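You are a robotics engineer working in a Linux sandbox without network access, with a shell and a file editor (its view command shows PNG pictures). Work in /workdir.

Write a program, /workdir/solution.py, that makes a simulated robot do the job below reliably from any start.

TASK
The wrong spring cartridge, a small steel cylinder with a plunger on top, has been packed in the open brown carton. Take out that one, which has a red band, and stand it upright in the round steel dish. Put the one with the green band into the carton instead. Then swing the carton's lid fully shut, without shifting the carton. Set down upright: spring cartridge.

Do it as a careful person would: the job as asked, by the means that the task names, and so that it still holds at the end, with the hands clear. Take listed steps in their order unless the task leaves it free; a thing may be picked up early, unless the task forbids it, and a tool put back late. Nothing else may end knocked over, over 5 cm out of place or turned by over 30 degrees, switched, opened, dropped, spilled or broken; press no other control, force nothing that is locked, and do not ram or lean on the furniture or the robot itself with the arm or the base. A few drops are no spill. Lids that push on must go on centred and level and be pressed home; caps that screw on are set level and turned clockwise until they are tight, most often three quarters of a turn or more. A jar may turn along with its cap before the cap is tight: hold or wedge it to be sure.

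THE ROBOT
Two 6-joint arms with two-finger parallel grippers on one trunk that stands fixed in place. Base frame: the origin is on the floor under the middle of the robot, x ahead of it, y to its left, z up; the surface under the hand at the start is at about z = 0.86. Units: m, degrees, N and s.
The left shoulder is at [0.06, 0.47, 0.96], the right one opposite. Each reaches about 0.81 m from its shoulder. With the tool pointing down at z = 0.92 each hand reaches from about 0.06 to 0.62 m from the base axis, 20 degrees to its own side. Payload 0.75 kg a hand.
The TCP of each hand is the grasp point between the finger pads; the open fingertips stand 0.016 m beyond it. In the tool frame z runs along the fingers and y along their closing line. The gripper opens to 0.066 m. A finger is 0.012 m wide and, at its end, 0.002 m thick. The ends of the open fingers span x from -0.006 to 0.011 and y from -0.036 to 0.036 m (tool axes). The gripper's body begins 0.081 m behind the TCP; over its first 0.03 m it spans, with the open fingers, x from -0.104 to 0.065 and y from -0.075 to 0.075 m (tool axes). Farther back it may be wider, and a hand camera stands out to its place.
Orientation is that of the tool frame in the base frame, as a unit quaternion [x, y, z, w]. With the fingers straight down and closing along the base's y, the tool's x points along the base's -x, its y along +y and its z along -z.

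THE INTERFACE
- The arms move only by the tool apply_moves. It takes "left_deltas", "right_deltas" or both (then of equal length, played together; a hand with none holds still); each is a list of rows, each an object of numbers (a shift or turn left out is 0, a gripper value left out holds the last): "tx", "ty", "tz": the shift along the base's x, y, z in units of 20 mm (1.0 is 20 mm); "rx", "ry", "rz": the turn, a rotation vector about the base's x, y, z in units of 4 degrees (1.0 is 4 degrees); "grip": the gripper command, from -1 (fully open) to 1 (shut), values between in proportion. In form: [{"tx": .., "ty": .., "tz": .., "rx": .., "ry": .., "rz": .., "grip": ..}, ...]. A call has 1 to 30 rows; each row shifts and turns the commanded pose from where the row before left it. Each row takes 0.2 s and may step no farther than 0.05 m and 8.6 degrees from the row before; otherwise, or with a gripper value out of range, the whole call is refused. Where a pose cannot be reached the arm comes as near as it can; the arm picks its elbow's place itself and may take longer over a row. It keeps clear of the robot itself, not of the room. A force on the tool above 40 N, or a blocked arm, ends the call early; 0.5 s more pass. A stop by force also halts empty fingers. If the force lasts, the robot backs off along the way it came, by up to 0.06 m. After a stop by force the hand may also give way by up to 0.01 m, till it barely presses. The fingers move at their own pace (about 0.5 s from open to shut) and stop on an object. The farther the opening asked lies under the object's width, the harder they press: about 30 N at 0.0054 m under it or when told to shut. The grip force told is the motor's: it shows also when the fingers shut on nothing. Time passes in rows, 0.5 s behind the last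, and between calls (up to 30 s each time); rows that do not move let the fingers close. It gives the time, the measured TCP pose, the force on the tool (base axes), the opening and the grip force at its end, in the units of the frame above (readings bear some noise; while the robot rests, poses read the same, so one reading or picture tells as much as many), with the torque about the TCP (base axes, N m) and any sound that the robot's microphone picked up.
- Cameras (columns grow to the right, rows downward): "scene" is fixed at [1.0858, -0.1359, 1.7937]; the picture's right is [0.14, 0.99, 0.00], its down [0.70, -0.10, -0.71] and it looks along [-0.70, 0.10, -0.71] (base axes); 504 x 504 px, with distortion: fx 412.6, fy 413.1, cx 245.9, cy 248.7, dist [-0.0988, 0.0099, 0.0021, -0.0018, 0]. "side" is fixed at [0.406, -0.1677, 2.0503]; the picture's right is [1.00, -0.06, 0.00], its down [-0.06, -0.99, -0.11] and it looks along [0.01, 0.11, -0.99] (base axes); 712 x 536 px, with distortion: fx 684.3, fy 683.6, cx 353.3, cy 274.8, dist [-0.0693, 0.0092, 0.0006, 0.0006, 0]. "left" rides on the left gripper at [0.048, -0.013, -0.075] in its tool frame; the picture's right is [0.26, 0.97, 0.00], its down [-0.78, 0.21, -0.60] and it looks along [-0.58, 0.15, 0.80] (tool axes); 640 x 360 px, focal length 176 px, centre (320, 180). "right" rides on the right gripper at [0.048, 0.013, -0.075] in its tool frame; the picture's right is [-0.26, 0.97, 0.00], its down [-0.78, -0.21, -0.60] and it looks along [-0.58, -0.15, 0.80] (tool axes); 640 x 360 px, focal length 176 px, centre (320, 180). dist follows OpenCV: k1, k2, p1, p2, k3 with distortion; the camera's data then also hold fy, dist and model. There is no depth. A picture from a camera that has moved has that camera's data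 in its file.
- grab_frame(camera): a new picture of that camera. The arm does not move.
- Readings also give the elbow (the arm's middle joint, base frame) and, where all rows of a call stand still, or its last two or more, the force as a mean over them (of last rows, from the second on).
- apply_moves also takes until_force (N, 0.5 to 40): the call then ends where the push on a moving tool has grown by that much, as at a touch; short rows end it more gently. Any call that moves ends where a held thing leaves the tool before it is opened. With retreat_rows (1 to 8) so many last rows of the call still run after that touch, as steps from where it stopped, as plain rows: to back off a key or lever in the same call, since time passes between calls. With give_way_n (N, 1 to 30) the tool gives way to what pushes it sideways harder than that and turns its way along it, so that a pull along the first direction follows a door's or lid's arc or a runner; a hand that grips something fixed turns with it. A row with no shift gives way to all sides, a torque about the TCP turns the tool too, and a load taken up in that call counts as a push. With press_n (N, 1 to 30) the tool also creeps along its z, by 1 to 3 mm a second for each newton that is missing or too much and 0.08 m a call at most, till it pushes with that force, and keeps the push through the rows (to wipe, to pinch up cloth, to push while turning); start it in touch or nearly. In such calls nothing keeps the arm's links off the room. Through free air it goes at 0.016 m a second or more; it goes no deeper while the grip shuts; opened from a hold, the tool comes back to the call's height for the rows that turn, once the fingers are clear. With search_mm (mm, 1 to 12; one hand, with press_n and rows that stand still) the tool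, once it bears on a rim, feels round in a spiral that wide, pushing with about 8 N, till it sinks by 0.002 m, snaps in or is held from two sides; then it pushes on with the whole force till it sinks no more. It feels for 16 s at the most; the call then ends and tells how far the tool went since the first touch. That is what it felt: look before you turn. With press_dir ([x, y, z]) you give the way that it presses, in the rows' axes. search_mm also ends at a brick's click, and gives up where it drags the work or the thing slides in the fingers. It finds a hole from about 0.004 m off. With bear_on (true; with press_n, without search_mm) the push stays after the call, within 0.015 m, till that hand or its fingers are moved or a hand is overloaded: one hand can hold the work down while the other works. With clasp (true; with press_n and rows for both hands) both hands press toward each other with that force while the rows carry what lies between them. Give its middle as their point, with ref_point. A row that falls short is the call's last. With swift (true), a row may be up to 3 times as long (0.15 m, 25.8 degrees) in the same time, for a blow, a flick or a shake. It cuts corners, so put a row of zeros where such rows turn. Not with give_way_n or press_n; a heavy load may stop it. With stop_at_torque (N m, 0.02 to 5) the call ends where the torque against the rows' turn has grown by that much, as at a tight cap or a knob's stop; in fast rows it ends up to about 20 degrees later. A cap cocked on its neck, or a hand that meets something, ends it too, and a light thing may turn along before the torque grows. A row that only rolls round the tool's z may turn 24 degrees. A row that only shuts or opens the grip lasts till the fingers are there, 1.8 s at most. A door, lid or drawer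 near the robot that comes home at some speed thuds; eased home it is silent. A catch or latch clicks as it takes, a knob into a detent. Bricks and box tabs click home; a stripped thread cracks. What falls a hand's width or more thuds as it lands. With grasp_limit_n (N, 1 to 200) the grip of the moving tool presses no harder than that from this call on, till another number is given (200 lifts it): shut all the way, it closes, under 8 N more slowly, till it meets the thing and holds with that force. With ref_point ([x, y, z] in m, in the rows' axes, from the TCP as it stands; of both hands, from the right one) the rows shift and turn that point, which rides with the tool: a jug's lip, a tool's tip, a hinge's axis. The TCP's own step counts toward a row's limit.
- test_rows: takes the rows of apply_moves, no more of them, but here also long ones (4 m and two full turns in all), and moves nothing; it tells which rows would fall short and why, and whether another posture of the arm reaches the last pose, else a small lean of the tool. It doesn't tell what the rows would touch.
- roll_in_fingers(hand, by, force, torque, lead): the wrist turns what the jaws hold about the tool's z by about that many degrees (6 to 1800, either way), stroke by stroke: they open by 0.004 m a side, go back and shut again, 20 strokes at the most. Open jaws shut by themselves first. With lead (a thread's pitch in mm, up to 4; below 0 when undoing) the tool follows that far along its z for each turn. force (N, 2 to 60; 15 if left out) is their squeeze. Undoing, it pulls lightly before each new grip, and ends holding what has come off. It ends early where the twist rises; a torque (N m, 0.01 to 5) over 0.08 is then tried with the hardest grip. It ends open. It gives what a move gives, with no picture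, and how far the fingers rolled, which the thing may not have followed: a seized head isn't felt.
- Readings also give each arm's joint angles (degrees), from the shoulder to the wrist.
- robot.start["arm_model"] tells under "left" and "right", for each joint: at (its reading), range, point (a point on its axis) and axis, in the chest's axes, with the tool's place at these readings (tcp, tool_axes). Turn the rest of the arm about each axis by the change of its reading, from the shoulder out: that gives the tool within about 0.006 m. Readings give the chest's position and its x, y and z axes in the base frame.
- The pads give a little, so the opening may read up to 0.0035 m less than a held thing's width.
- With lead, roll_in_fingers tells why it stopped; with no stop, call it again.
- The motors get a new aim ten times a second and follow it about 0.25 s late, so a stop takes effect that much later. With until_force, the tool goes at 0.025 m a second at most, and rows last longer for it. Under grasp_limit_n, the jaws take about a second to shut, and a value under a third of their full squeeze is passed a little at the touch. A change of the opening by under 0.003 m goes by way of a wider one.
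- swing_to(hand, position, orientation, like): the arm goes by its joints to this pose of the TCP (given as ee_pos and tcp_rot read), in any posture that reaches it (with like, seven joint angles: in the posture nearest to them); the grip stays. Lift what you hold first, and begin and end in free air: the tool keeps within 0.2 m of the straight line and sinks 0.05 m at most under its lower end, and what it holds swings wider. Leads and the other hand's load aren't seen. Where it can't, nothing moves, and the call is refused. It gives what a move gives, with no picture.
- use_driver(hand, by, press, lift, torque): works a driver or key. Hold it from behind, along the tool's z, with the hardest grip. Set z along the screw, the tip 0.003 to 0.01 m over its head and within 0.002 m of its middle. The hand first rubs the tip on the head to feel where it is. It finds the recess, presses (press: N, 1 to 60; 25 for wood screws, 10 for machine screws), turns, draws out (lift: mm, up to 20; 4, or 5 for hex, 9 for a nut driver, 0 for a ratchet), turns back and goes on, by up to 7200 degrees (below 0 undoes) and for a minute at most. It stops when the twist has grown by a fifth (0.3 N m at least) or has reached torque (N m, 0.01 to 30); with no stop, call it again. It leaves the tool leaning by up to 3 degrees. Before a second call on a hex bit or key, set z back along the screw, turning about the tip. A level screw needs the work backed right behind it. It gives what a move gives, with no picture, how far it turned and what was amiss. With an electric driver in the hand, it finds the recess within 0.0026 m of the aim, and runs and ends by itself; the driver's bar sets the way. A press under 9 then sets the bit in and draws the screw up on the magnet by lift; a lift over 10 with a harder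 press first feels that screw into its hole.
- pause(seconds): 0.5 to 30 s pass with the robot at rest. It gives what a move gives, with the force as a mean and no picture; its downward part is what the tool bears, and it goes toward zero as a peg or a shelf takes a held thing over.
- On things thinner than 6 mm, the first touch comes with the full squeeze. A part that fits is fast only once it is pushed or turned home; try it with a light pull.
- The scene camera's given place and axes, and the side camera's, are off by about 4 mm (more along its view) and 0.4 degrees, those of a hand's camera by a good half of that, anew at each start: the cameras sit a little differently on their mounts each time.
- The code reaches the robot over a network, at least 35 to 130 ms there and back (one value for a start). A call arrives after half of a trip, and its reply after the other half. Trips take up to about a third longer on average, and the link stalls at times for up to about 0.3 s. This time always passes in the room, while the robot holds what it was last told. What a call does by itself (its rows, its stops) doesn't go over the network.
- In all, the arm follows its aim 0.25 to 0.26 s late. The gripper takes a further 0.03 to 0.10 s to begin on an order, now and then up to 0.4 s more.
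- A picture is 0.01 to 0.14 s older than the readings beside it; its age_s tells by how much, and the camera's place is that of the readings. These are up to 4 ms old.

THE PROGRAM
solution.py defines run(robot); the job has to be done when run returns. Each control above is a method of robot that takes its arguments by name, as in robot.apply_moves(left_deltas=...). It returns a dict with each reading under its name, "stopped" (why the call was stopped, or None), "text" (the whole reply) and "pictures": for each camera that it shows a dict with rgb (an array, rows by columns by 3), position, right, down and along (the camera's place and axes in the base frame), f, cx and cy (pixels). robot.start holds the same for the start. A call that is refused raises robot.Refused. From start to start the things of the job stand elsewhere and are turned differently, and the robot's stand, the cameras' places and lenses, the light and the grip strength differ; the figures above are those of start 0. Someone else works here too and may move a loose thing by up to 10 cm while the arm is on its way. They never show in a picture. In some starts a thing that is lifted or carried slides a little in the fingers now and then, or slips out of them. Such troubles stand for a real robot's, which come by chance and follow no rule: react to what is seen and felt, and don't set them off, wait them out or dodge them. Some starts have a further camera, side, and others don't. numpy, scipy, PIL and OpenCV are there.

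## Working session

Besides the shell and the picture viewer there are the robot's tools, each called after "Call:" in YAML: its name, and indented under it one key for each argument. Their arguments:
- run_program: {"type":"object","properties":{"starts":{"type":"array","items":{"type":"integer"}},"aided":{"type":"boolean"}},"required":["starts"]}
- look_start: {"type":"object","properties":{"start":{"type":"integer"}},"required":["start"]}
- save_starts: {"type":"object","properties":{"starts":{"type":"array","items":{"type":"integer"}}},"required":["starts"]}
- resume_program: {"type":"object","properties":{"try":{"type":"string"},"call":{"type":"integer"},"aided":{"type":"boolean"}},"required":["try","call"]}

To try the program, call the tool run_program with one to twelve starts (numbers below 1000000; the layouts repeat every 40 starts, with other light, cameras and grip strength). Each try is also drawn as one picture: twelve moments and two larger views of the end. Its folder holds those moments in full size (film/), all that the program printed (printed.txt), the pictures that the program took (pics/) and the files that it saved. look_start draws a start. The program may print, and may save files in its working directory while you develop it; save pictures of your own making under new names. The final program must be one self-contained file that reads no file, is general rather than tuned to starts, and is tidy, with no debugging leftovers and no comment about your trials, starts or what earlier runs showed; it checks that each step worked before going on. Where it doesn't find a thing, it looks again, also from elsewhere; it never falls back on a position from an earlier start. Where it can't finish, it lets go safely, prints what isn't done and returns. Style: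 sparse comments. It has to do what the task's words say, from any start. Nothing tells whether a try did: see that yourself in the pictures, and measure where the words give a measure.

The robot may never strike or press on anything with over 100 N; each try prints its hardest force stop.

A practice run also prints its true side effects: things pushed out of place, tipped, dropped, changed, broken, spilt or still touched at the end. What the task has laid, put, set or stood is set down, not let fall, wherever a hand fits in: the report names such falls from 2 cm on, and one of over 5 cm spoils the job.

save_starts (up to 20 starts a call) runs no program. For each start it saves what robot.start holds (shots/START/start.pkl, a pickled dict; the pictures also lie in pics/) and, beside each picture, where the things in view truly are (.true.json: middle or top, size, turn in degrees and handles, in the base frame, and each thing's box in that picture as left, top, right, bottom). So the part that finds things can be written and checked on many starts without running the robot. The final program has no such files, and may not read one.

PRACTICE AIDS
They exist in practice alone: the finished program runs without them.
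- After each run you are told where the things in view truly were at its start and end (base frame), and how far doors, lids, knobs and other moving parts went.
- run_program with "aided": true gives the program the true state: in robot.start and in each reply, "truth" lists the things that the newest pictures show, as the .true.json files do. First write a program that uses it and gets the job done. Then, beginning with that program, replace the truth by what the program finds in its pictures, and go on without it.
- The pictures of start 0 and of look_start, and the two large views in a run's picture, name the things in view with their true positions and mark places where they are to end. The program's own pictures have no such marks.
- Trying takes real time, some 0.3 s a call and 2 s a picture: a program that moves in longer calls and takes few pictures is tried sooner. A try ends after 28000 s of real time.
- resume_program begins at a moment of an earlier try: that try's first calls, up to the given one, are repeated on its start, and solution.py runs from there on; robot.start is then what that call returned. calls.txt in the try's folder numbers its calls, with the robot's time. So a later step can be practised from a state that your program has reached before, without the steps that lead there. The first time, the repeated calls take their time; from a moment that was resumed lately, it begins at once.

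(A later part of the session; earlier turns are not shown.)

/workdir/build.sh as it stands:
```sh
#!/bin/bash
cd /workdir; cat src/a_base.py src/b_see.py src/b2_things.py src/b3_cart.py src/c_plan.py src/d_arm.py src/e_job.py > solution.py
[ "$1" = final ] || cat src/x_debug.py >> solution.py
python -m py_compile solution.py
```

```bash
cd /workdir && cat src/d_arm.py src/e_job.py
```

```text
class Arm:
    """One arm. Its soft joints trail the aim, and the hand lies off its readings by a shift and a twist."""

    def __init__(self, robot, hand):
        self.robot, self.hand = robot, hand
        self.shift, self.twist = np.zeros(3), np.eye(3)
        self.load, self.strained = None, False
        self.read(robot.start)
        self.rebase()
        self.home = self.pose
        self.mount = fit_mount(View(robot.start['pictures'][hand]), self.position, self.axes, self.gap)

    def read(self, reply):
        self.reading = np.array(reply[self.hand + '_ee_pos']), Rotation.from_quat(reply[self.hand + '_tcp_rot'])
        self.gap = reply[self.hand + '_finger_gap']

    def rebase(self):
        """Take the pose and the aim from where the hand is."""
        yaw, lean, tilt = Rotation.from_matrix(self.axes * (-1, 1, -1)).as_euler('ZYX', degrees=True)
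        ahead = bearing(self.hand, self.position)
        self.aim, self.pose = self.reading, np.r_[self.position, ahead + (yaw - ahead + 180) % 360 - 180, -lean, tilt]

    @property
    def position(self):
        return self.reading[0] + self.shift

    @property
    def axes(self):
        return self.twist @ self.reading[1].as_matrix()

    def as_read(self, pose):
        return pose[:3] - self.shift, Rotation.from_matrix(self.twist.T @ tool_axes(pose[3:]))

    def send(self, aims, step=0.035, gap=None, rest=1):
        """Move the aim through (position, rotation) pairs, passing over those that are out of reach."""
        rows, begun = [], []
        for i, aim in enumerate(aims):
            shift, spin = aim[0] - self.aim[0], (aim[1] * self.aim[1].inv()).as_rotvec(degrees=True)
            count = max(1, int(np.ceil(max(np.linalg.norm(shift) / step, np.linalg.norm(spin) / 8))))
            values = np.r_[shift / 0.02, spin / 4] / count
            rows += [dict(zip(('tx', 'ty', 'tz', 'rx', 'ry', 'rz'), values.tolist())) for _ in range(count)]
            begun += [i + 1] * count
            self.aim = aim
        rows += [{'tx': 0.0} for _ in range(rest)]
        if gap is not None:
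            rows[0]['grip'] = 1 - 2 * gap / MAX_GAP
        for start in range(0, len(rows), 30):
            try:
                reply = self.robot.apply_moves(**{self.hand + '_deltas': rows[start:start + 30]})
            except self.robot.Refused as refusal:
                self.rebase()
                raise Setback(refusal) from refusal
            self.read(reply)
            self.check(reply['stopped'])
            short = re.search(r'out of reach.*?row (\d+)', reply['text'])
            if short and start + int(short[1]) <= len(begun):
                self.aim = self.reading
                return self.send(aims[begun[start + int(short[1]) - 1]:], step, None, rest)

    def check(self, stopped):
        if stopped:
            self.rebase()
            self.strained |= 'force' in stopped
        if self.load is not None and self.gap < 0.005:
            self.load, stopped = None, 'the cartridge slipped out of the fingers'
        if stopped:
            raise Setback(stopped)

    def settle(self):
        """In free air the robot's own aim lies close over the hand, whatever stops have done to the reckoning."""
        lead = np.clip(self.aim[0] - self.reading[0], (-0.008, -0.008, 0), (0.008, 0.008, 0.025))
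        self.aim = self.reading[0] + lead, self.aim[1]

    def follow(self, path, **options):
        self.pose = path[-1]
        self.send([self.as_read(pose) for pose in path], **options)

    def reach(self, pose, within=0.003, tries=4):
        """Move the aim by what is missing, till the hand is at the pose."""
        self.pose = pose
        position, rotation = self.as_read(pose)
        last = np.zeros(3)
        for tried in itertools.count():
            shift, spin = position - self.reading[0], rotation * self.reading[1].inv()
            if max(np.linalg.norm(shift), 0.06 * spin.magnitude()) < within or tried == tries:
                return
            # A stretched arm overshoots.
            last = shift * (0.5 if shift @ last < 0 else 1)
            lead = np.clip(self.aim[0] + last - position, -0.015, (0.015, 0.015, 0.03))
            lead_spin = np.clip((spin * self.aim[1] * rotation.inv()).as_rotvec(), -0.1, 0.1)
            self.send([(position + lead, Rotation.from_rotvec(lead_spin) * rotation)], step=0.012)

    def touch_down(self, height, stalls):
        """Sink in short steps till the hand stalls at about this height. False if it meets nothing."""
        stalled = 0
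        for _ in range(24):
            above = self.position[2] - height
            if stalled == stalls or self.aim[0][2] < self.reading[0][2] - 0.018:
                return True
            if above < -0.016:
                break
            self.send([(self.aim[0] - np.clip(above - 0.006, 0.0025, 0.008) * UP, self.aim[1])], step=0.004)
            stalled = stalled + 1 if above < 0.006 and height + above - self.position[2] < 0.001 else 0
        return False

    def release(self):
        """Open. A plunger's head whose rim has bitten into a pad would go with it, so it is rocked loose."""
        bitten, self.load = self.gap < 0.0123, None
        self.grip(OPEN)
        if bitten:
            self.send([(self.aim[0], self.aim[1] * Rotation.from_matrix(turn('x', angle))) for angle in (-12, 12, 0)])

    def grip(self, gap):
        self.send([], gap=gap, rest=3)

    def look(self):
        return View(self.robot.grab_frame(camera=self.hand)['pictures'][self.hand], self)

    def correct(self, view, shift, twist):
        """Take up the height and the twist that a picture showed; the rest of the shift is the landmark's."""
        view.move(shift * UP, twist)
        self.shift, self.twist = self.shift + shift * UP, twist @ self.twist


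class Job:
    """The robot with what it knows of the carton, the dish and the cartridges."""

    def __init__(self, robot):
        self.robot = robot
        self.right, self.left = Arm(robot, 'right'), Arm(robot, 'left')
        self.cameras = [name for name in ('scene', 'side') if name in robot.start['pictures']]
        self.carton, self.dish = np.array([FAR, FAR, 0, 110]), np.array([FAR, FAR])
        # Among the shunned poses are those of grasps and placings that went wrong.
        self.views, self.bare, self.parts, self.shunned = [], [], {}, []
        # The arm at work, the cartridge being dealt with, and those lifted but not yet set down.
        self.arm, self.colour, self.lifted, self.last_aim = self.right, None, set(), None

    def bystanders(self):
        return [part.middle for colour, part in self.parts.items() if colour != self.colour]

    def vessel_at(self, point, margin=0.0):
        if np.linalg.norm(point[:2] - self.dish) < DISH_RADIUS:
            return 'dish'
        return 'carton' if (np.abs(carton_frame(point, self.carton)[:2]) - (HX, HY) < margin).all() else None

    def resting_at(self, point, height=STANDING):
        point = np.r_[point[:2], TABLE]
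        return point + (height + {'carton': CARD, 'dish': DISH_FLOOR, None: 0}[self.vessel_at(point)]) * UP

    # Moving

    def thread(self, arm, path):
        """Go from pose to pose, the more exactly the less room there is."""
        rooms = rate(arm, path, self, enough=2 * ROOM) if len(path) else []
        done, height = 0, arm.pose[2] + 0.001
        for i, room in enumerate(rooms):
            if i == len(path) - 1 or rooms[max(i - 1, 0):i + 2].min() < 1.5 * ROOM:
                if i > done:
                    arm.follow(path[done:i + 1])
                arm.reach(path[i], np.clip(0.35 * room, 0.003, 0.008))
                off = arm.position - path[i, :3]
                if max(np.hypot(*off[:2]), off[2]) > 0.008 and path[-1, 2] < height:
                    raise Setback('the hand is held up')
                done = i + 1

    def travel(self, arm, goal):
        """Rise clear of everything and go to the goal, the other arm being at home."""
        if arm is not self.arm:
            self.rest()
            self.arm = arm
        self.thread(arm, way_out(arm, arm.pose, self)[1:])
        path = route(arm, goal, self)[1:]
        stretch, left = (np.linalg.norm(path[:, :2] - point[:2], axis=1) for point in (SHOULDER[arm.hand], goal))
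        path[:, 2] += SAG * stretch ** 2 * np.minimum(left / 0.15, 1)
        arm.follow(path)
        arm.settle()
        if goal is not arm.home:
            arm.reach(goal, 0.006, 3)

    def rest(self):
        if not np.allclose(self.arm.pose, self.arm.home):
            self.travel(self.arm, self.arm.home)
        return True

    def viewpoint(self, arm, spot, slant=42, swerve=0, farther=0.0):
        """Rating and pose for a slanted look at the spot, which shows a band and avoids the glare from level steel."""
        anchor = SIGHT + farther * UP

        def cost(rows):
            rays = tool_axes(rows[:, 3:]) @ (anchor - CAMERA)
            foot, eyes = carton_frame(spot - 0.04 * UP, self.carton), carton_frame(spot - rays, self.carton)
            return (0.012 * hidden_by_carton(foot, eyes, self.carton[3])
                    + 1.5e-4 * np.abs(np.degrees(np.arccos(-unit(rays)[:, 2])) - slant)
                    + np.abs(rows[:, 3:] - (bearing(arm.hand, spot) + swerve, 20, 0)) @ (3e-5, 2e-5, 1e-4))

        return roomiest(arm, self, trials(arm, [spot], LEANS, TILTS), anchor, cost)

    # Looking

    def fixed_views(self):
        return [View(self.robot.grab_frame(camera=name)['pictures'][name]) for name in self.cameras]

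    def overviews(self):
        """Sets of pictures of the bench: the last survey's, then new ones with the hand elsewhere each time."""
        yield self.views
        arm = self.right if self.arm.load is None else self.arm
        for x, y in ((0.3, -0.5), (0.42, -0.3), (0.3, -0.1), (0.5, -0.1)):
            rating, pose = self.viewpoint(arm, np.array([x, y, TABLE]), 10, farther=0.17)
            if rating > 0:
                self.travel(arm, pose)
                yield self.fixed_views()
                yield [arm.look()]

    def survey(self):
        """Find the carton, the dish and the bare places afresh, as anything may have been moved."""
        if self.arm.load is None:
            self.rest()
        self.views = self.fixed_views()
        carton_fit = dish_fit = 0.4
        for views in self.overviews():
            if carton_fit < 0.6:
                carton_fit, self.carton = max((carton_fit, self.carton), find_carton(views), key=first)
            if dish_fit < 0.6:
                dish_fit, self.dish = max((dish_fit, self.dish), find_dish(views), key=first)
            if min(carton_fit, dish_fit) >= 0.6:
                break
        if min(carton_fit, dish_fit) == 0.4:
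            raise Failed("the carton or the dish can't be found")
        if self.arm.load is None:
            self.bare = bare_spots(self.views, self)

    def sight_vessel(self, arm, view, point, wide):
        """Correct the hand's pose and the vessel's place by the edges of the vessel at this point. False if unseen."""
        vessel = self.vessel_at(point, 0.06 * wide)
        spread = np.array(WIDE if wide else NARROW)
        if vessel == 'carton':
            edges, place = carton_edges(view, self.carton), self.carton
        elif vessel == 'dish':
            points, directions = dish_edges(90)
            edges, place = (points + np.r_[self.dish, TABLE], directions), self.dish
            spread[3:] *= (0.3, 0.3, 0.01)
        else:
            return False
        if self.vessel_at(point) is None:
            # From beside it, the carton shows too little to tell more than its own place.
            spread[2:] *= 0.01
        shift, twist, fit = fit_hand(view, edges, spread)
        if fit < 0.5 or np.linalg.norm(shift) > 0.028 or Rotation.from_matrix(twist @ arm.twist).magnitude() > 0.24:
            return False
        arm.correct(view, shift, twist)
        place[:2] -= shift[:2]
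        return True

    def sight_part(self, view, middle, axes, within, least):
        """The cartridge that rests near this place, or None. Its colour is None where the band doesn't show."""
        middle, axis, fit, redness = fit_cartridge(view, middle, axes, within)
        if fit < least or not view.sees(middle[None])[0]:
            return None
        upright = axis[2] > 0.7
        # From afar the floor tells its distance best, from close by its size does.
        ray = middle - view.position
        doubt = (0.15 * np.linalg.norm(ray) * ray[2]) ** 2
        too_low = self.resting_at(middle, STANDING if upright else LYING)[2] - middle[2]
        return SimpleNamespace(middle=middle + ray * too_low / ray[2] * doubt / (doubt + 0.003 ** 2), fit=fit,
                               upright=upright, axis=UP if upright else unit(unit(axis * (1, 1, 0)) - 0.09 * UP),
                               colour='red' if redness > 0.06 else 'green' if redness < -0.06 else None)

    def guesses(self):
        """Where the cartridge was, what looks like one from afar, and once over the bench, place after place."""
        sweep = map(self.resting_at, grid((0.27, 0.43), np.arange(self.carton[1] + 0.03, -0.6, -0.15)))
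        if self.colour in self.parts:
            yield self.parts[self.colour].middle
        elif self.colour == 'red':
            yield self.resting_at(self.carton)
        for views in self.overviews():
            yield from likely_spots(views, self)
            yield from map(self.resting_at, (self.dish, self.carton))
            yield from sweep

    def inspect(self, guess, swerve, farther):
        """What may be cartridges round this place, going by a look from nearby, best fit first."""
        for arm in (self.right, self.left):
            rating, pose = self.viewpoint(arm, guess, swerve=swerve, farther=farther)
            if rating > 0:
                break
        else:
            return []
        self.travel(arm, pose)
        view = arm.look()
        self.sight_vessel(arm, view, guess, True)
        spots = [guess] + likely_spots([view], self, guess)
        if np.linalg.norm(guess[:2] - self.dish) < 0.1:
            spots += list(ring_points(0.035, 0, 7)[0][:, :2] + self.dish)
        found = []
        for spot in spots:
            part = self.sight_part(view, self.resting_at(spot), RESTING, 0.02, 0.29)
            if part is not None and part.colour == self.colour and part.fit > 0.5:
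                return [part]
            found += [part] * (part is not None)
        return sorted(found, key=lambda part: -part.fit)

    def locate(self, colour):
        """Inspect the likely places in turn, and anything doubtful from other sides, till the cartridge is seen."""
        self.colour, tried = colour, []
        for guess in self.guesses():
            visits = sum(np.linalg.norm(guess - place) < 0.03 for place in tried)
            tried.append(guess)
            for swerve, farther in ((0, 0), (-70, -0.06), (70, -0.06), (120, -0.03))[visits:] if visits < 3 else []:
                seen = self.inspect(guess, swerve, farther)
                self.parts.update({part.colour: part for part in seen[::-1] if part.colour and part.fit > 0.4})
                seen = [part for part in seen
                        if all(np.linalg.norm(part.middle - other) > 0.02 for other in self.bystanders())]
                if not seen:
                    break
                if seen[0].fit > 0.4 and seen[0].colour == colour or seen[0].fit > 0.5:
                    self.parts[colour] = seen[0]
                    return seen[0]
                guess = seen[0].middle
        raise Failed(f"the {colour} cartridge can't be found")

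    # Picking and placing. An aim is 'dish' or 'carton', or on the way there 'stand' or 'lay' on the bench.

    def targets(self, aim):
        """Where the cartridge's middle may go, and a cost of trial poses there."""
        if aim in ('stand', 'lay'):
            spots = np.array(self.bare) + (STANDING if aim == 'stand' else LYING) * UP
            return spots, lambda rows: 0.03 * np.abs(farthest_shoulder(rows[:, :3]) - 0.5)
        centre = self.resting_at(self.carton if aim == 'carton' else self.dish)
        spots = centre + grid((-0.02, 0, 0.02), (-0.02, 0, 0.02), [0])

        def cost(rows):
            off = np.linalg.norm(rows[:, :3] - centre, axis=1)
            return 0.2 * off + np.maximum(off - 0.025, 0)
        return spots, cost

    def drop_pose(self, arm, aim):
        spots, place_cost = self.targets(aim)
        held = stance(arm.load.axis)
        lean = held - 95 * np.sign(held) if aim == 'lay' else held

        def cost(rows):
            total = place_cost(rows) + SLANT_COST * np.abs(rows[:, 4] - lean)
            if aim == 'lay':
                regrasp = np.c_[rows[:, :4], np.full(len(rows), -46 * np.sign(held)), rows[:, 5]]
                total += 0.5 * (ROOM - rate(arm, anchored(regrasp, arm.load.middle), self))
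            return total

        rows = trials(arm, spots, np.clip(lean + np.array([-8, 0, 8]), -50, 50))
        play = 0.005 * (aim in ('dish', 'carton'))
        return roomiest(arm, self, rows, arm.load.middle, cost, (play, play, 0, 5, 2, 0))

    def shortfall(self, arm, aim, hold):
        """How much room will be lacking at the aim, as a function of the stance in which the cartridge is held."""
        if aim == 'lay':
            return lambda stances: 0
        spots, cost = self.targets(aim)
        rows = trials(arm, spots)
        rooms = rate(arm, anchored(rows, PINCH) + (0, 0, hold, 0, 0, 0), self) - cost(rows)
        lack = ROOM - rooms.reshape(-1, len(LEANS)).max(0)
        return lambda stances: (lack + SLANT_COST * np.abs(stances[:, None] - LEANS)).min(1)

    def grasp_pose(self, arm, part, hold, shortfall):
        spot = part.middle + hold * UP

        def cost(rows):
            axes = tool_axes(rows[:, 3:])
            held = part.axis @ axes
            skew = np.degrees(np.arcsin(np.abs(held[:, 1])))
            off = np.abs(np.einsum('ij,ijk->ik', rows[:, :3] - spot, axes))
            return (shortfall(stance(held)) + np.interp(skew, (0, 14, 26, 90), (0, 0.004, 0.013, 0.2))
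                    + off @ (3, 0.6, 3) + 2 * np.maximum(off[:, 1] - 0.007, 0) + np.abs(rows[:, 4:]) @ (4e-5, 6e-5))

        rows = trials(arm, [spot], LEANS, (-24, *TILTS, 24))
        return roomiest(arm, self, rows, PINCH - 0.004 * UP * (not part.upright), cost, (0.002, 0.002, 0, 5, 2, 3))

    def choose(self, part, vessel):
        """The arm, its grasp planner and the directest aim that leave room enough, or None."""
        detours = ['stand'] if part.upright else ['stand', 'lay']
        options = []
        for aim, hold in itertools.product([vessel] + detours * bool(self.bare), HOLDS[:1 + part.upright]):
            repeated = aim == self.last_aim == detours[-1]
            for arm in (self.right, self.left):
                plan = partial(self.grasp_pose, arm, part, hold, self.shortfall(arm, aim, hold))
                options.append((plan()[0] - 0.004 * (hold > 0) - 0.035 * repeated, arm, plan, aim))
                if options[-1][0] > 0.007:
                    break
            if max(options, key=first)[0] > -0.002:
                break
        rating, *choice = max(options, key=first)
        return choice if rating > -0.03 else None

    def lower(self, arm, plan, sight, lowest):
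        """Bring the hand down toward the planned pose in stages, shifting its way by what each look shows.

        sight gives a landmark and the point of the tool frame that is to keep to it. Returns the pose as shifted.
        """
        self.travel(arm, way_out(arm, plan()[1], self)[-1])
        target = sight(arm.look(), TOP)
        path = way_out(arm, plan()[1], self)
        self.shunned.append(path[0].copy())
        self.travel(arm, path[-1])
        level, axes = len(path), tool_axes(path[0, 3:])
        for stop in (6, 3, lowest, lowest, lowest):
            self.thread(arm, path[stop:max(level, stop + 1)][::-1])
            level = stop
            seen = sight(arm.look(), level)
            change = (seen[0] - target[0]) - axes @ (seen[1] - target[1])
            path[:, :3] += change
            if np.linalg.norm(change) > 0.015 + max(rate(arm, path[:level + 1], self).min(), 0):
                raise Setback('things are not where they were seen')
            target = seen
            if stop == lowest and (lowest or np.linalg.norm(arm.position - path[0, :3]) < 0.0025):
                break
            if stop == lowest:
                arm.reach(path[0], 0.002)
        return path[0]

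    def pick(self, part, arm, plan, aim):
        def sight(view, level):
            self.sight_vessel(arm, view, part.middle, level == TOP)
            seen = self.sight_part(view, part.middle, [part.axis], 0.03 if level == TOP else 0.014, 0.32)
            if seen is None and level <= 3:
                raise Setback('the cartridge is out of sight')
            if seen is not None and seen.colour not in (self.colour, None):
                self.parts[seen.colour] = seen
                raise Setback('this is the other cartridge')
            if seen is not None:
                # Where it seems to float or to be sunk, the hand is lower or higher than was thought.
                part.middle, part.axis = self.resting_at(seen.middle, STANDING if seen.upright else LYING), seen.axis
                arm.shift = arm.shift + part.middle - seen.middle
            return part.middle, PINCH

        arm.grip(OPEN)
        self.lower(arm, plan, sight, 0)
        arm.grip(0)
        if not 0.009 < arm.gap < 0.031:
            arm.grip(OPEN)
            raise Setback('the fingers missed the cartridge')
        arm.load = SimpleNamespace(middle=(part.middle - arm.position) @ arm.axes * (1, 0, 1),
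                                   axis=unit(part.axis @ arm.axes * (1, 0, 1)), aim=aim)
        self.lifted.add(self.colour)
        self.shunned.pop()

    def sight_load(self, arm, view):
        """Update how the cartridge sits in the fingers, in which it may have slid, even till they hold its head."""
        load = arm.load
        if arm.gap < 0.017:
            load.middle = PINCH - 0.004 * UP - np.mean(SHAPE[3][1:]) * load.axis
            return
        best = 0.4
        for slide in (0, 0.008, 0.016):
            guess = arm.position + arm.axes @ load.middle - slide * UP
            middle, axis, fit, _ = fit_cartridge(view, guess, [arm.axes @ load.axis], 0.006, 0.003)
            middle, axis = (middle - arm.position) @ arm.axes, axis @ arm.axes
            if fit > best and middle[2] - SHAPE[1][2] * abs(axis[2]) < TIP[2] + 0.003:
                best, seen = fit + 0.03, (middle, unit(axis * (1, 0, 1)))
            if best > 0.6:
                break
        if best > 0.4:
            load.middle, load.axis = seen

    def put(self, aim):
        """Set the held cartridge down at the aim or, where there is no room for that, on the bench."""
        arm, options = self.arm, []
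        for aim in [aim] + ['stand', 'lay'] * bool(self.bare):
            options.append((self.drop_pose(arm, aim)[0], aim))
            if options[-1][0] > -0.003:
                break
        rating, aim = max(options, key=first)
        if rating < -0.025:
            raise Failed('there is no place to set the cartridge down')

        def sight(view, level):
            landmark = self.targets(aim)[0].mean(0)
            if aim in ('dish', 'carton'):
                seen = any(self.sight_vessel(arm, view, landmark, wide) for wide in sorted({level == TOP, level > 1}))
                # From higher up, a hand that leans far doesn't have the dish in view.
                if not seen and 1 < level <= (TOP if aim == 'carton' else 3):
                    raise Setback(f'the {aim} is not where it was')
            self.sight_load(arm, view)
            return self.targets(aim)[0].mean(0), arm.load.middle

        try:
            pose = self.lower(arm, partial(self.drop_pose, arm, aim), sight, 1)
            arm.reach(pose + (0, 0, 0.01, 0, 0, 0), 0.006, 1)
            if not arm.touch_down(pose[2], 2):
                raise Setback('the cartridge found no floor')
        finally:
            self.parts[self.colour].middle = self.resting_at(arm.position)
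        self.last_aim, self.shunned = aim, []
        arm.release()
        self.lifted.discard(self.colour)

    def deliver(self, colour, vessel):
        """Bring the cartridge nearer to standing in the vessel. True once it is seen there, and was set down."""
        self.survey()
        if self.arm.load is None:
            if 'green' not in self.parts:
                self.locate('green')
            part = self.locate(colour)
            there = part.upright and self.vessel_at(part.middle) == vessel
            choice = None if there and colour not in self.lifted else self.choose(part, vessel)
            if choice is None and not there:
                raise Failed(f"no hand can get at the {colour} cartridge")
            if choice is None:
                return True
            self.pick(part, *choice)
        self.put(self.arm.load.aim)
        return False

    def let_go(self):
        if self.arm.load is not None:
            self.put('stand' if self.bare else 'dish')
        return True

    # The lid

    def on_lid(self, x, along, angle):
        return lid_point(x, along, angle, CARD) @ turn('z', self.carton[2]).T + (*self.carton[:2], TABLE)

    def swing_lid(self):
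        """Push the lid over from behind with the left fingertips, till it is nearly shut."""
        arm = self.left
        arm.grip(0)
        angles = np.linspace(self.carton[3] + 15, 14, 24)
        # A lid that lies far back is lifted near its edge, with the hand square to it.
        along, yaw, lean = (np.interp(angles, (14, 70, 111, 125, 145), values) for values in
                            ((0.1, 0.135, 0.135, 0.135, 0.15), (63, 63, 63, 63, 92), (46, 46, 46, 60, 55)))
        path = anchored(np.c_[self.on_lid(-0.06, along, angles), self.carton[2] - yaw, lean, 0 * lean], TIP)
        outward = unit(self.on_lid(0, LID, self.carton[3]) - self.on_lid(0, 0, self.carton[3]))
        self.travel(arm, path[0] + np.r_[0.063 * outward, 0, 0, 0])
        self.thread(arm, path[:1])
        arm.follow(path, step=0.008)
        self.carton[3] = 4
        arm.follow([path[-1] + (0, 0.03, 0.08, 0, 0, 0)])

    def press_lid(self):
        """Press the lid's front edge home with the right fingertips. True if it was felt to stop."""
        arm = self.right
        arm.grip(0)
        rows = trials(arm, [self.on_lid(-0.02, LID - 0.015, 0) + 0.04 * UP])
        pose = roomiest(arm, self, rows, TIP, lambda rows: 2e-4 * np.abs(rows[:, 4]))[1]
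        self.travel(arm, pose)
        home = arm.touch_down(pose[2] - 0.038, 3)
        arm.reach(pose, 0.01)
        return home

    def sight_lid(self):
        """Take the lid's angle from afar if it stands open, else from a look at the carton's front."""
        arm = self.right
        pose = roomiest(arm, self, trials(arm, [self.on_lid(-0.03, LID, 0)]), SIGHT - 0.04 * UP,
                        lambda rows: np.abs(rows[:, 3:5] - (75, 40)) @ (1e-4, 4e-4))[1]
        self.travel(arm, pose)
        fit, self.carton[3] = open_lid(self.fixed_views()[:1], self.carton)
        if fit < 0.58:
            view = arm.look()
            fits = {lid: fit_hand(view, carton_edges(view, (*self.carton[:3], lid)), WIDE)[2] for lid in (0, 3, 7, 12)}
            self.carton[3] = max(fits, key=fits.get)
            if not self.sight_vessel(arm, view, self.resting_at(self.carton), True):
                raise Setback('the carton looks otherwise than it should')

    def shut_lid(self):
        """Bring the lid nearer to shut. True once it is felt and seen to be."""
        if self.carton[3] > 15:
            self.survey()
            self.swing_lid()
            self.sight_lid()
        if self.carton[3] > 15:
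            return False
        home = self.press_lid()
        self.sight_lid()
        return home and self.carton[3] == 0


def persist(step, tries):
    """Repeat a step till it reports that it is done. False if it can't be."""
    for _ in range(tries):
        try:
            if step():
                return True
        except Setback as setback:
            print(f'Trying again: {setback}.')
        except Failed as failure:
            print(f'Giving up: {failure}.')
            break
    return False


def run(robot):
    job = Job(robot)
    steps = [('stand the red cartridge in the dish', lambda: job.deliver('red', 'dish'), 30),
             ('stand the green cartridge in the carton', lambda: job.deliver('green', 'carton'), 30),
             ('check that the red one still stands in the dish', lambda: job.deliver('red', 'dish'), 8),
             ('shut the lid', job.shut_lid, 4)]
    while steps and persist(*steps[0][1:]):
        steps.pop(0)
    persist(job.let_go, 3)
    persist(job.rest, 3)
    print('Not done: ' + '; '.join(step[0] for step in steps) + '.' if steps else 'Done.')
```

```bash
cd /workdir && ls runs/041_start667 runs/041_start667/film; ls runs/041_start667/pics | grep png | tr '\n' ' '; cat src/x_debug.py; cat br.py | head -40; python - <<'E'
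import cv2,numpy as np
ims=[cv2.imread(f'/workdir/runs/041_start669/pics/{n}_right.png') for n in (163,171,175,218)]
cv2.imwrite('/workdir/v/b.png',np.vstack([np.hstack(ims[:2]),np.hstack(ims[2:])]))
E
```

```text
runs/041_start667:
calls.txt
film
film.png
pics
printed.txt
solution.py

runs/041_start667/film:
00_0s.png
01_20s.png
02_46s.png
03_66s.png
04_90s.png
05_111s.png
06_139s.png
07_166s.png
08_203s.png
09_241s.png
10_287s.png
11_318s.png
000_left.png 000_right.png 000_scene.png 000_side.png 001_scene.png 002_side.png 006_right.png 009_right.png 013_right.png 018_right.png 023_right.png 028_right.png 034_right.png 040_scene.png 041_side.png 045_scene.png 046_side.png 060_right.png 064_right.png 066_right.png 068_right.png 083_scene.png 084_side.png 088_right.png 090_scene.png 091_side.png 093_right.png 098_right.png 102_right.png 104_right.png 108_right.png 122_right.png 129_right.png 134_scene.png 135_side.png 144_scene.png 145_side.png 147_right.png 151_right.png 154_right.png 160_right.png 180_scene.png 181_side.png 183_right.png 186_scene.png 187_side.png 190_right.png 193_scene.png 194_side.png 206_scene.png 207_side.png 208_right.png 227_scene.png 228_side.png 229_right.png 

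import pickle, traceback, time
_run = run
LOG, TRUTH, T = [], {}, [0.0]
np.set_printoptions(precision=1, suppress=True, linewidth=200)
_out, _calls = open('trace.txt', 'w'), open('moves.txt', 'w', buffering=1)


def note(*a):
    print('%6.1f' % T[0], *a, file=_out, flush=True)


def mm(v):
    return (np.asarray(v) * 1000).round().astype(int)


def pose_text(p):
    return f'{mm(p[:3])}{p[3:].round().astype(int)}'


class Spy:
    def __init__(self, robot):
        self._r, self.start, self.Refused, self.calls = robot, robot.start, robot.Refused, 0
        if 'left' not in robot.start['pictures']:
            self.start = dict(robot.start, pictures={c: robot.grab_frame(camera=c)['pictures'][c] for c in ('scene', 'side', 'left', 'right')})
        if NOSIDE:
            self.start = dict(self.start, pictures={c: p for c, p in self.start['pictures'].items() if c != 'side'})
        self.eat(robot.start)

    def eat(self, r):
        T[0] = r.get('t', T[0])
        if 'truth' in r:
            TRUTH['parts'] = [(mm(t['centre']).tolist(), t['tilt']) for t in r['truth'] if t['name'] == 'spring cartridge']
            for t in r['truth']:
                if t['name'] == 'parts carton': TRUTH['carton'] = mm(t['centre'][:2]).tolist() + [t['yaw']]
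                if t['name'] == 'dish': TRUTH['dish'] = mm(t['top'][:2]).tolist()
                if t['name'] == 'carton lid': TRUTH['lid'] = t['now']

    def __getattr__(self, name):
        def call(**k):
            r = getattr(self._r, name)(**k)
            self.calls += 1
            self.eat(r)
            if name == 'grab_frame':
                LOG.append(dict(t=T[0], call=self.calls, camera=k['camera'], picture=r['pictures'][k['camera']], truth=dict(TRUTH), fits=[]))
                note(f'#{len(LOG) - 1} call {self.calls}', k['camera'], TRUTH)
            else:
                h = 'left' if 'left_deltas' in k else 'right'
                print(self.calls, T[0], h, len(k.get(h + '_deltas', [])), mm(r[h + '_ee_pos']), r[h + '_finger_gap'], r[h + '_gripper_force'], r[h + '_wrist_force'], r[h + '_joint angles'], r.get('stopped'), TRUTH, file=_calls)
            if 'out of reach' in r.get('text', ''): note('!! short', re.search('can: (.*)', r['text'])[1][:60])
            heard = [l for l in r.get('text', '').split('\n') if 'heard' in l]
            if r.get('stopped') or heard: note('   !!', r.get('stopped'), heard)
            return r
        return call


def wrap(owner, name, after, before=None):
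    f = getattr(owner, name) if owner else globals()[name]
    def g(*a, **k):
        if before: before(*a)
        r = f(*a, **k)
        after(r, *a)
        return r
    setattr(owner, name, g) if owner else globals().__setitem__(name, g)


def _look(v, arm):
    LOG[-1].update(arm=SimpleNamespace(position=arm.position, axes=arm.axes, gap=arm.gap, shift=arm.shift, twist=arm.twist))
    note('   at', mm(arm.position), 'want', pose_text(arm.pose), 'dz', mm(arm.shift[2]), 'E', Rotation.from_matrix(arm.twist).as_rotvec(degrees=True), 'gap', arm.gap)


def _hand(r, view, edges, spread):
    LOG[-1]['fits'].append(view.pixels((edges[0] - view.tcp - r[0]) @ r[1] + view.tcp))
    note('   hand', mm(r[0]), Rotation.from_matrix(r[1]).as_rotvec(degrees=True), round(r[2], 2))


def _cart(r, view, middle, axis, *a):
    B = np.c_[(*across(r[1]), r[1])]
    LOG[-1]['fits'].append(view.pixels(cartridge_edges((view.position - r[0]) @ B)[0] @ B.T + r[0]))
    note('   cart', mm(r[0]), 'moved', mm(r[0] - middle), 'axis', (r[1] * 57).round(), 'fit', round(r[2], 2), 'red', round(r[3], 2))


wrap(Arm, 'look', _look)
wrap(None, 'fit_hand', _hand)
wrap(None, 'fit_cartridge', _cart)
wrap(None, 'find_carton', lambda r, *a: note('carton', mm(r[1][:2]), r[1][2:], round(r[0], 2)))
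wrap(None, 'find_dish', lambda r, *a: note('dish', mm(r[1]), round(r[0], 2)))
wrap(None, 'likely_spots', lambda r, *a: note('   spots', [mm(p[:2]).tolist() for p in r]))
wrap(None, 'way_out', lambda r, arm, p, w: len(r) > 2 and note('   way', pose_text(r[0]), pose_text(r[-1]), mm(rate(arm, r, w))))
wrap(None, 'route', lambda r, arm, g, w: note('   route', arm.hand, pose_text(g), len(r), mm(rate(arm, r, w, arm.gap).min())))
wrap(Job, 'sight_lid', lambda r, j: note('lidseen', j.carton[3], TRUTH.get('lid'), 'open', round(OPENFIT[-1], 2)))
OPENFIT = []
wrap(None, 'open_lid', lambda r, *a: OPENFIT.append(r[0]))

wrap(Arm, 'reach', lambda r, arm, p, w=0.003, *a: (r := np.linalg.norm(arm.position - p[:3])) > max(w, 0.005) and note('   reach off', mm(r), mm(arm.position - p[:3]), pose_text(p)))
wrap(Arm, 'grip', lambda r, arm, g: note('grip', g, arm.gap, mm(arm.position)))
wrap(Arm, 'touch_down', lambda r, arm, h, *a: note('touch', mm(arm.position[2] - h), 'load' if r else 'NOSTALL', arm.load and (mm(arm.load.middle).tolist(), int(stance(arm.load.axis)))))
wrap(Job, 'grasp_pose', lambda r, j, arm, part, hold, s: note('   grasp', arm.hand, hold, mm(r[0]), pose_text(r[1])))
wrap(Job, 'drop_pose', lambda r, j, arm, aim: note('   drop', aim, mm(r[0]), pose_text(r[1])))
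wrap(Job, 'choose', lambda r, *a: note('choose', r and (r[0].hand[0], 'head' if r[1].args[2] else 'body', r[2], mm(r[1]()[0]))))
wrap(Job, 'locate', lambda r, *a: note('found', r.colour, mm(r.middle), (r.axis * 10).round(), round(r.fit, 2)))
for _n in ('pick', 'put', 'survey', 'swing_lid', 'press_lid'):
    wrap(Job, _n, lambda r, *a: None, lambda *a, n=_n: note('BEGIN', n))
_print = print


def print(*a, **k):
    if 'file' not in k:
        note('SAY', *a)
    _print(*a, **k)


DROPS, NOSIDE, BLIND, WIDELID = 0, 1, 0, 0
if BLIND:
    _spots = likely_spots
    likely_spots = lambda views, world, near=None: [] if near is None else _spots(views, world, near)
_lower, _dropped = Job.lower, [0]


def lower(self, arm, plan, sight, lowest):
    if lowest and _dropped[0] < DROPS and abs(stance(arm.load.axis)) < 30 and self.vessel_at(arm.position) == ('carton' if self.colour == 'red' else None):
        _dropped[0] += 1
        rng = np.random.default_rng(int(1e6 * abs(self.dish[0])))
        up = way_out(arm, arm.pose, self)
        self.thread(arm, up[1:])
        path = route(arm, way_out(arm, plan()[1], self)[-1], self)
        k = rng.integers(1, len(path))
        arm.follow(path[:k], rest=0)
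        note('DROP', k, len(path))
        arm.follow(path[k:k + 3], gap=0.04)
        arm.grip(0)
    return _lower(self, arm, plan, sight, lowest)


Job.lower = lower


def _deliver(self, *a):
    if _dropped[0]: return True
    _dropped[0] = 1
    self.survey()
    arm = self.right
    arm.grip(0)
    goal = np.random.default_rng(int(1e6 * abs(self.dish[0]))).uniform(135, 185)
    a = np.linspace(85, goal, 12)
    path = anchored(np.c_[self.on_lid(-0.05, 0.055, a), np.full(12, 65), np.interp(a, (110, 170), (45, 30)), 0 * a], TIP)
    self.travel(arm, path[0] + (0, -0.02, 0.03, 0, 0, 0))
    arm.follow(path, step=0.006)
    arm.follow([path[-1] + (0, -0.03, 0.06, 0, 0, 0)])
    self.carton[3] = goal
    note('SAY opened', TRUTH['lid'])
    return True


if WIDELID: Job.deliver = _deliver


def run(robot):
    spy = Spy(robot)
    try:
        _run(spy)
    except Exception:
        note(traceback.format_exc())
        print(traceback.format_exc()[-300:])
    finally:
        note('DONE', spy.calls, TRUTH)
        for l in LOG:
            l['picture'] = dict(l['picture'], rgb=cv2.imencode('.png', np.asarray(l['picture']['rgb']))[1])
        pickle.dump(LOG, open('log.pkl', 'wb'))
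import sys,re,glob
# brief trace: python br.py RUN [from to]
r,_,s=sys.argv[1].partition('_');d=sorted(glob.glob(f'/workdir/runs/{int(r):03d}_start{s or "*"}'))[0];L=open(d+'/trace.txt').read().split('\n')
if len(sys.argv)>2:
    a,b=map(float,sys.argv[2:4])
    for l in L:
        try: t=float(l[:6])
        except: t=a
        if a<=t<=b: print(re.sub(r"'(parts|carton|dish|lid)': ",'',l)[:150])
else:
    o=[]
    for l in L:
        t=l[:6].strip().split('.')[0];x=l[7:].strip()
        if x.startswith('BEGIN'): x[6:12]!='survey' and o.append(f"{t}:{x[6:].split()[0]}")
        elif x.startswith('SAY'): o.append(f"{t}:<{x[4:].replace('Trying again: ','')[:50]}>")
        elif x.startswith('DROP'): o.append('DROP')
        elif x.startswith('lidseen'): o.append(x)
        elif x.startswith('drop ') and not any(y==x.split()[1] for y in o[-1:]): o.append(x.split()[1])
        elif x.startswith('!!'): o.append(f"{t}:!!"+('SLIP' if 'left the tool' in x else x[3:70]))
        elif x.startswith('touch'): o.append(x)
        elif x.startswith('choose'): o.append(re.sub(r'np.int64|[(),]','',x))
        elif x.startswith('reach off') and int(x.split()[2])>7: o.append(f"{t}:off{x.split()[2]}")
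        elif x.startswith('grip 0 ') and float(x.split()[2])>0.001: o.append('gap'+x.split()[2])
        elif x.startswith('DONE'): o.append(t+' '+re.sub(r"'(parts|carton|dish|lid)': ",'',x))
        elif 'Error' in l or 'Failed' in l or 'Refused' in l: o.append(l)
    print(d[14:],re.sub(r'(\d+):!!stopped in row[^<]*<stopped in row[^>]*force[^>]*>',r'\1:F40',' '.join(o)).replace("'",''))
```

View /workdir/v/b.png

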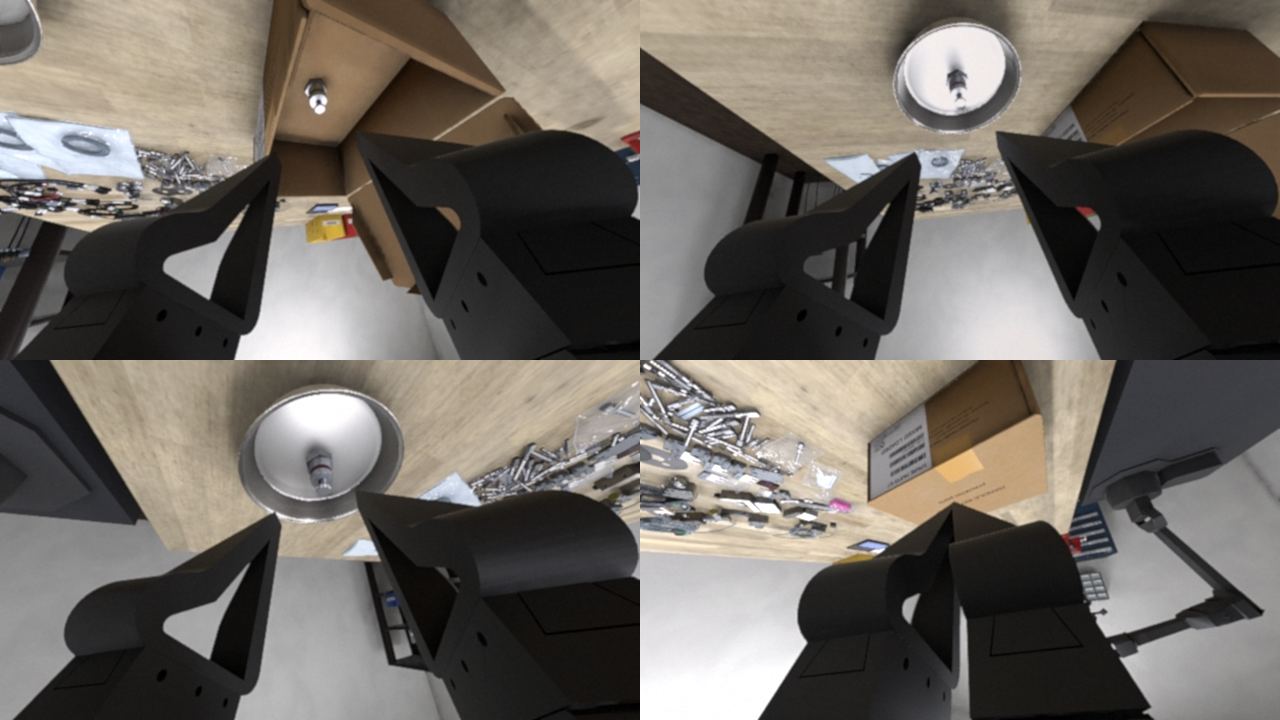

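```bash
cd /workdir && cp solution.py old/solution_v32_final.py && sed -i 's/DROPS, NOSIDE, BLIND, WIDELID = 0, 1, 0, 0/DROPS, NOSIDE, BLIND, WIDELID = 0, 0, 0, 0/' src/x_debug.py && ./build.sh && grep -l "passed its limit" runs/*/printed.txt | tail -30
```

```text
runs/013_start3/printed.txt
runs/019_start17/printed.txt
runs/020_start47/printed.txt
runs/026_start49/printed.txt
runs/026_start87/printed.txt
runs/030_start127/printed.txt
runs/030_start129/printed.txt
runs/034_start147/printed.txt
runs/034_start167/printed.txt
runs/035_start607/printed.txt
runs/037_start627/printed.txt
runs/038_start22/printed.txt
runs/041_start667/printed.txt
```

Call:
run_program:
  starts: [667]
  aided: true

```text
start 667: the program ran to its end; ended at 268 s after 167 calls; force stops 0; side effects: none; picture: runs/042_start667/film.png
truly, at the start (base frame, m): spring cartridge middle [0.45, 0.001, 0.876], turned -90.0 degrees; dish top [0.44, -0.276, 0.874], turned -21.0 degrees; spring cartridge middle [0.315, -0.268, 0.873], turned 170.0 degrees; parts carton middle [0.45, 0.0, 0.916], turned 0.0 degrees; carton lid middle [0.45, 0.111, 1.054], turned to 110.1 degrees (shut 0.0, open 175.0); cartridge plunger middle [0.315, -0.268, 0.892], slid to -0.0 (shut 0.0, open 0.009); sample key middle [0.52, 0.47, 0.888], slid to -0.0 (shut 0.0, open 0.002); tare key middle [0.52, 0.496, 0.888], slid to -0.0 (shut 0.0, open 0.002); gauge spindle middle [0.589, 0.335, 0.998], slid to -0.0 (shut 0.0, open 0.03); lifting lever middle [0.579, 0.271, 1.044], turned to 0.0 degrees (shut 0.0, open 30.0); steel parts dish middle [0.44, -0.276, 0.881], turned -21.0 degrees; carton tuck flap middle [0.45, 0.127, 1.128], turned to -4.0 degrees (shut -4.0, open 35.0); tester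 power switch middle [0.528, 0.67, 0.895], turned to -35.0 degrees (shut -35.0, open 35.0); counting scale middle [0.61, 0.52, 0.886], turned -90.0 degrees; height gauge middle [0.615, 0.335, 0.967], turned -90.0 degrees; bagged timing belt middle [0.627, -0.508, 0.865], turned 6.0 degrees
truly, at the end (base frame, m): spring cartridge middle [0.44, -0.277, 0.887], turned -89.0 degrees; dish top [0.44, -0.276, 0.874], turned -21.0 degrees; parts carton middle [0.45, 0.0, 0.916], turned 0.0 degrees; carton lid middle [0.45, -0.001, 0.972], turned to -0.0 degrees (shut 0.0, open 175.0); cartridge plunger middle [0.44, -0.277, 0.906], slid to -0.0 (shut 0.0, open 0.009); sample key middle [0.52, 0.47, 0.888], slid to -0.0 (shut 0.0, open 0.002); tare key middle [0.52, 0.496, 0.888], slid to -0.0 (shut 0.0, open 0.002); gauge spindle middle [0.589, 0.335, 0.998], slid to -0.0 (shut 0.0, open 0.03); lifting lever middle [0.579, 0.271, 1.044], turned to 0.0 degrees (shut 0.0, open 30.0); steel parts dish middle [0.44, -0.276, 0.881], turned -21.0 degrees; tester power switch middle [0.528, 0.67, 0.895], turned to -35.0 degrees (shut -35.0, open 35.0); counting scale middle [0.61, 0.52, 0.886], turned -90.0 degrees; height gauge middle [0.615, 0.335, 0.967], turned -90.0 degrees; bagged timing belt middle [0.627, -0.508, 0.865], turned 6.0 degrees; bagged timing belt middle [0.62, -0.38, 0.865], turned 16.0 degrees
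truly, parts that move: carton lid turns from 0 (shut) to 175 (open) degrees: 110.1 at the start, -0 to 110.2 on the way, -0 at the end; cartridge plunger slides from 0 (shut) to 9 (open) mm: -0 at the start, -0 to -0 on the way, -0 at the end; sample key slides from 0 (shut) to 2 (open) mm: -0 at the start, -0 to -0 on the way, -0 at the end; tare key slides from 0 (shut) to 2 (open) mm: -0 at the start, -0 to -0 on the way, -0 at the end; gauge spindle slides from 0 (shut) to 30 (open) mm: -0 at the start, -0 to -0 on the way, -0 at the end; lifting lever turns from 0 (shut) to 30 (open) degrees: 0 at the start, 0 to 0 on the way, 0 at the end; carton tuck flap turns from -4 (shut) to 35 (open) degrees: -4 at the start, -4 to 0.7 on the way, -0.6 at the end; tester power switch turns from -35 (shut) to 35 (open) degrees: -35 at the start, -35 to -35 on the way, -35 at the end
Done.
```

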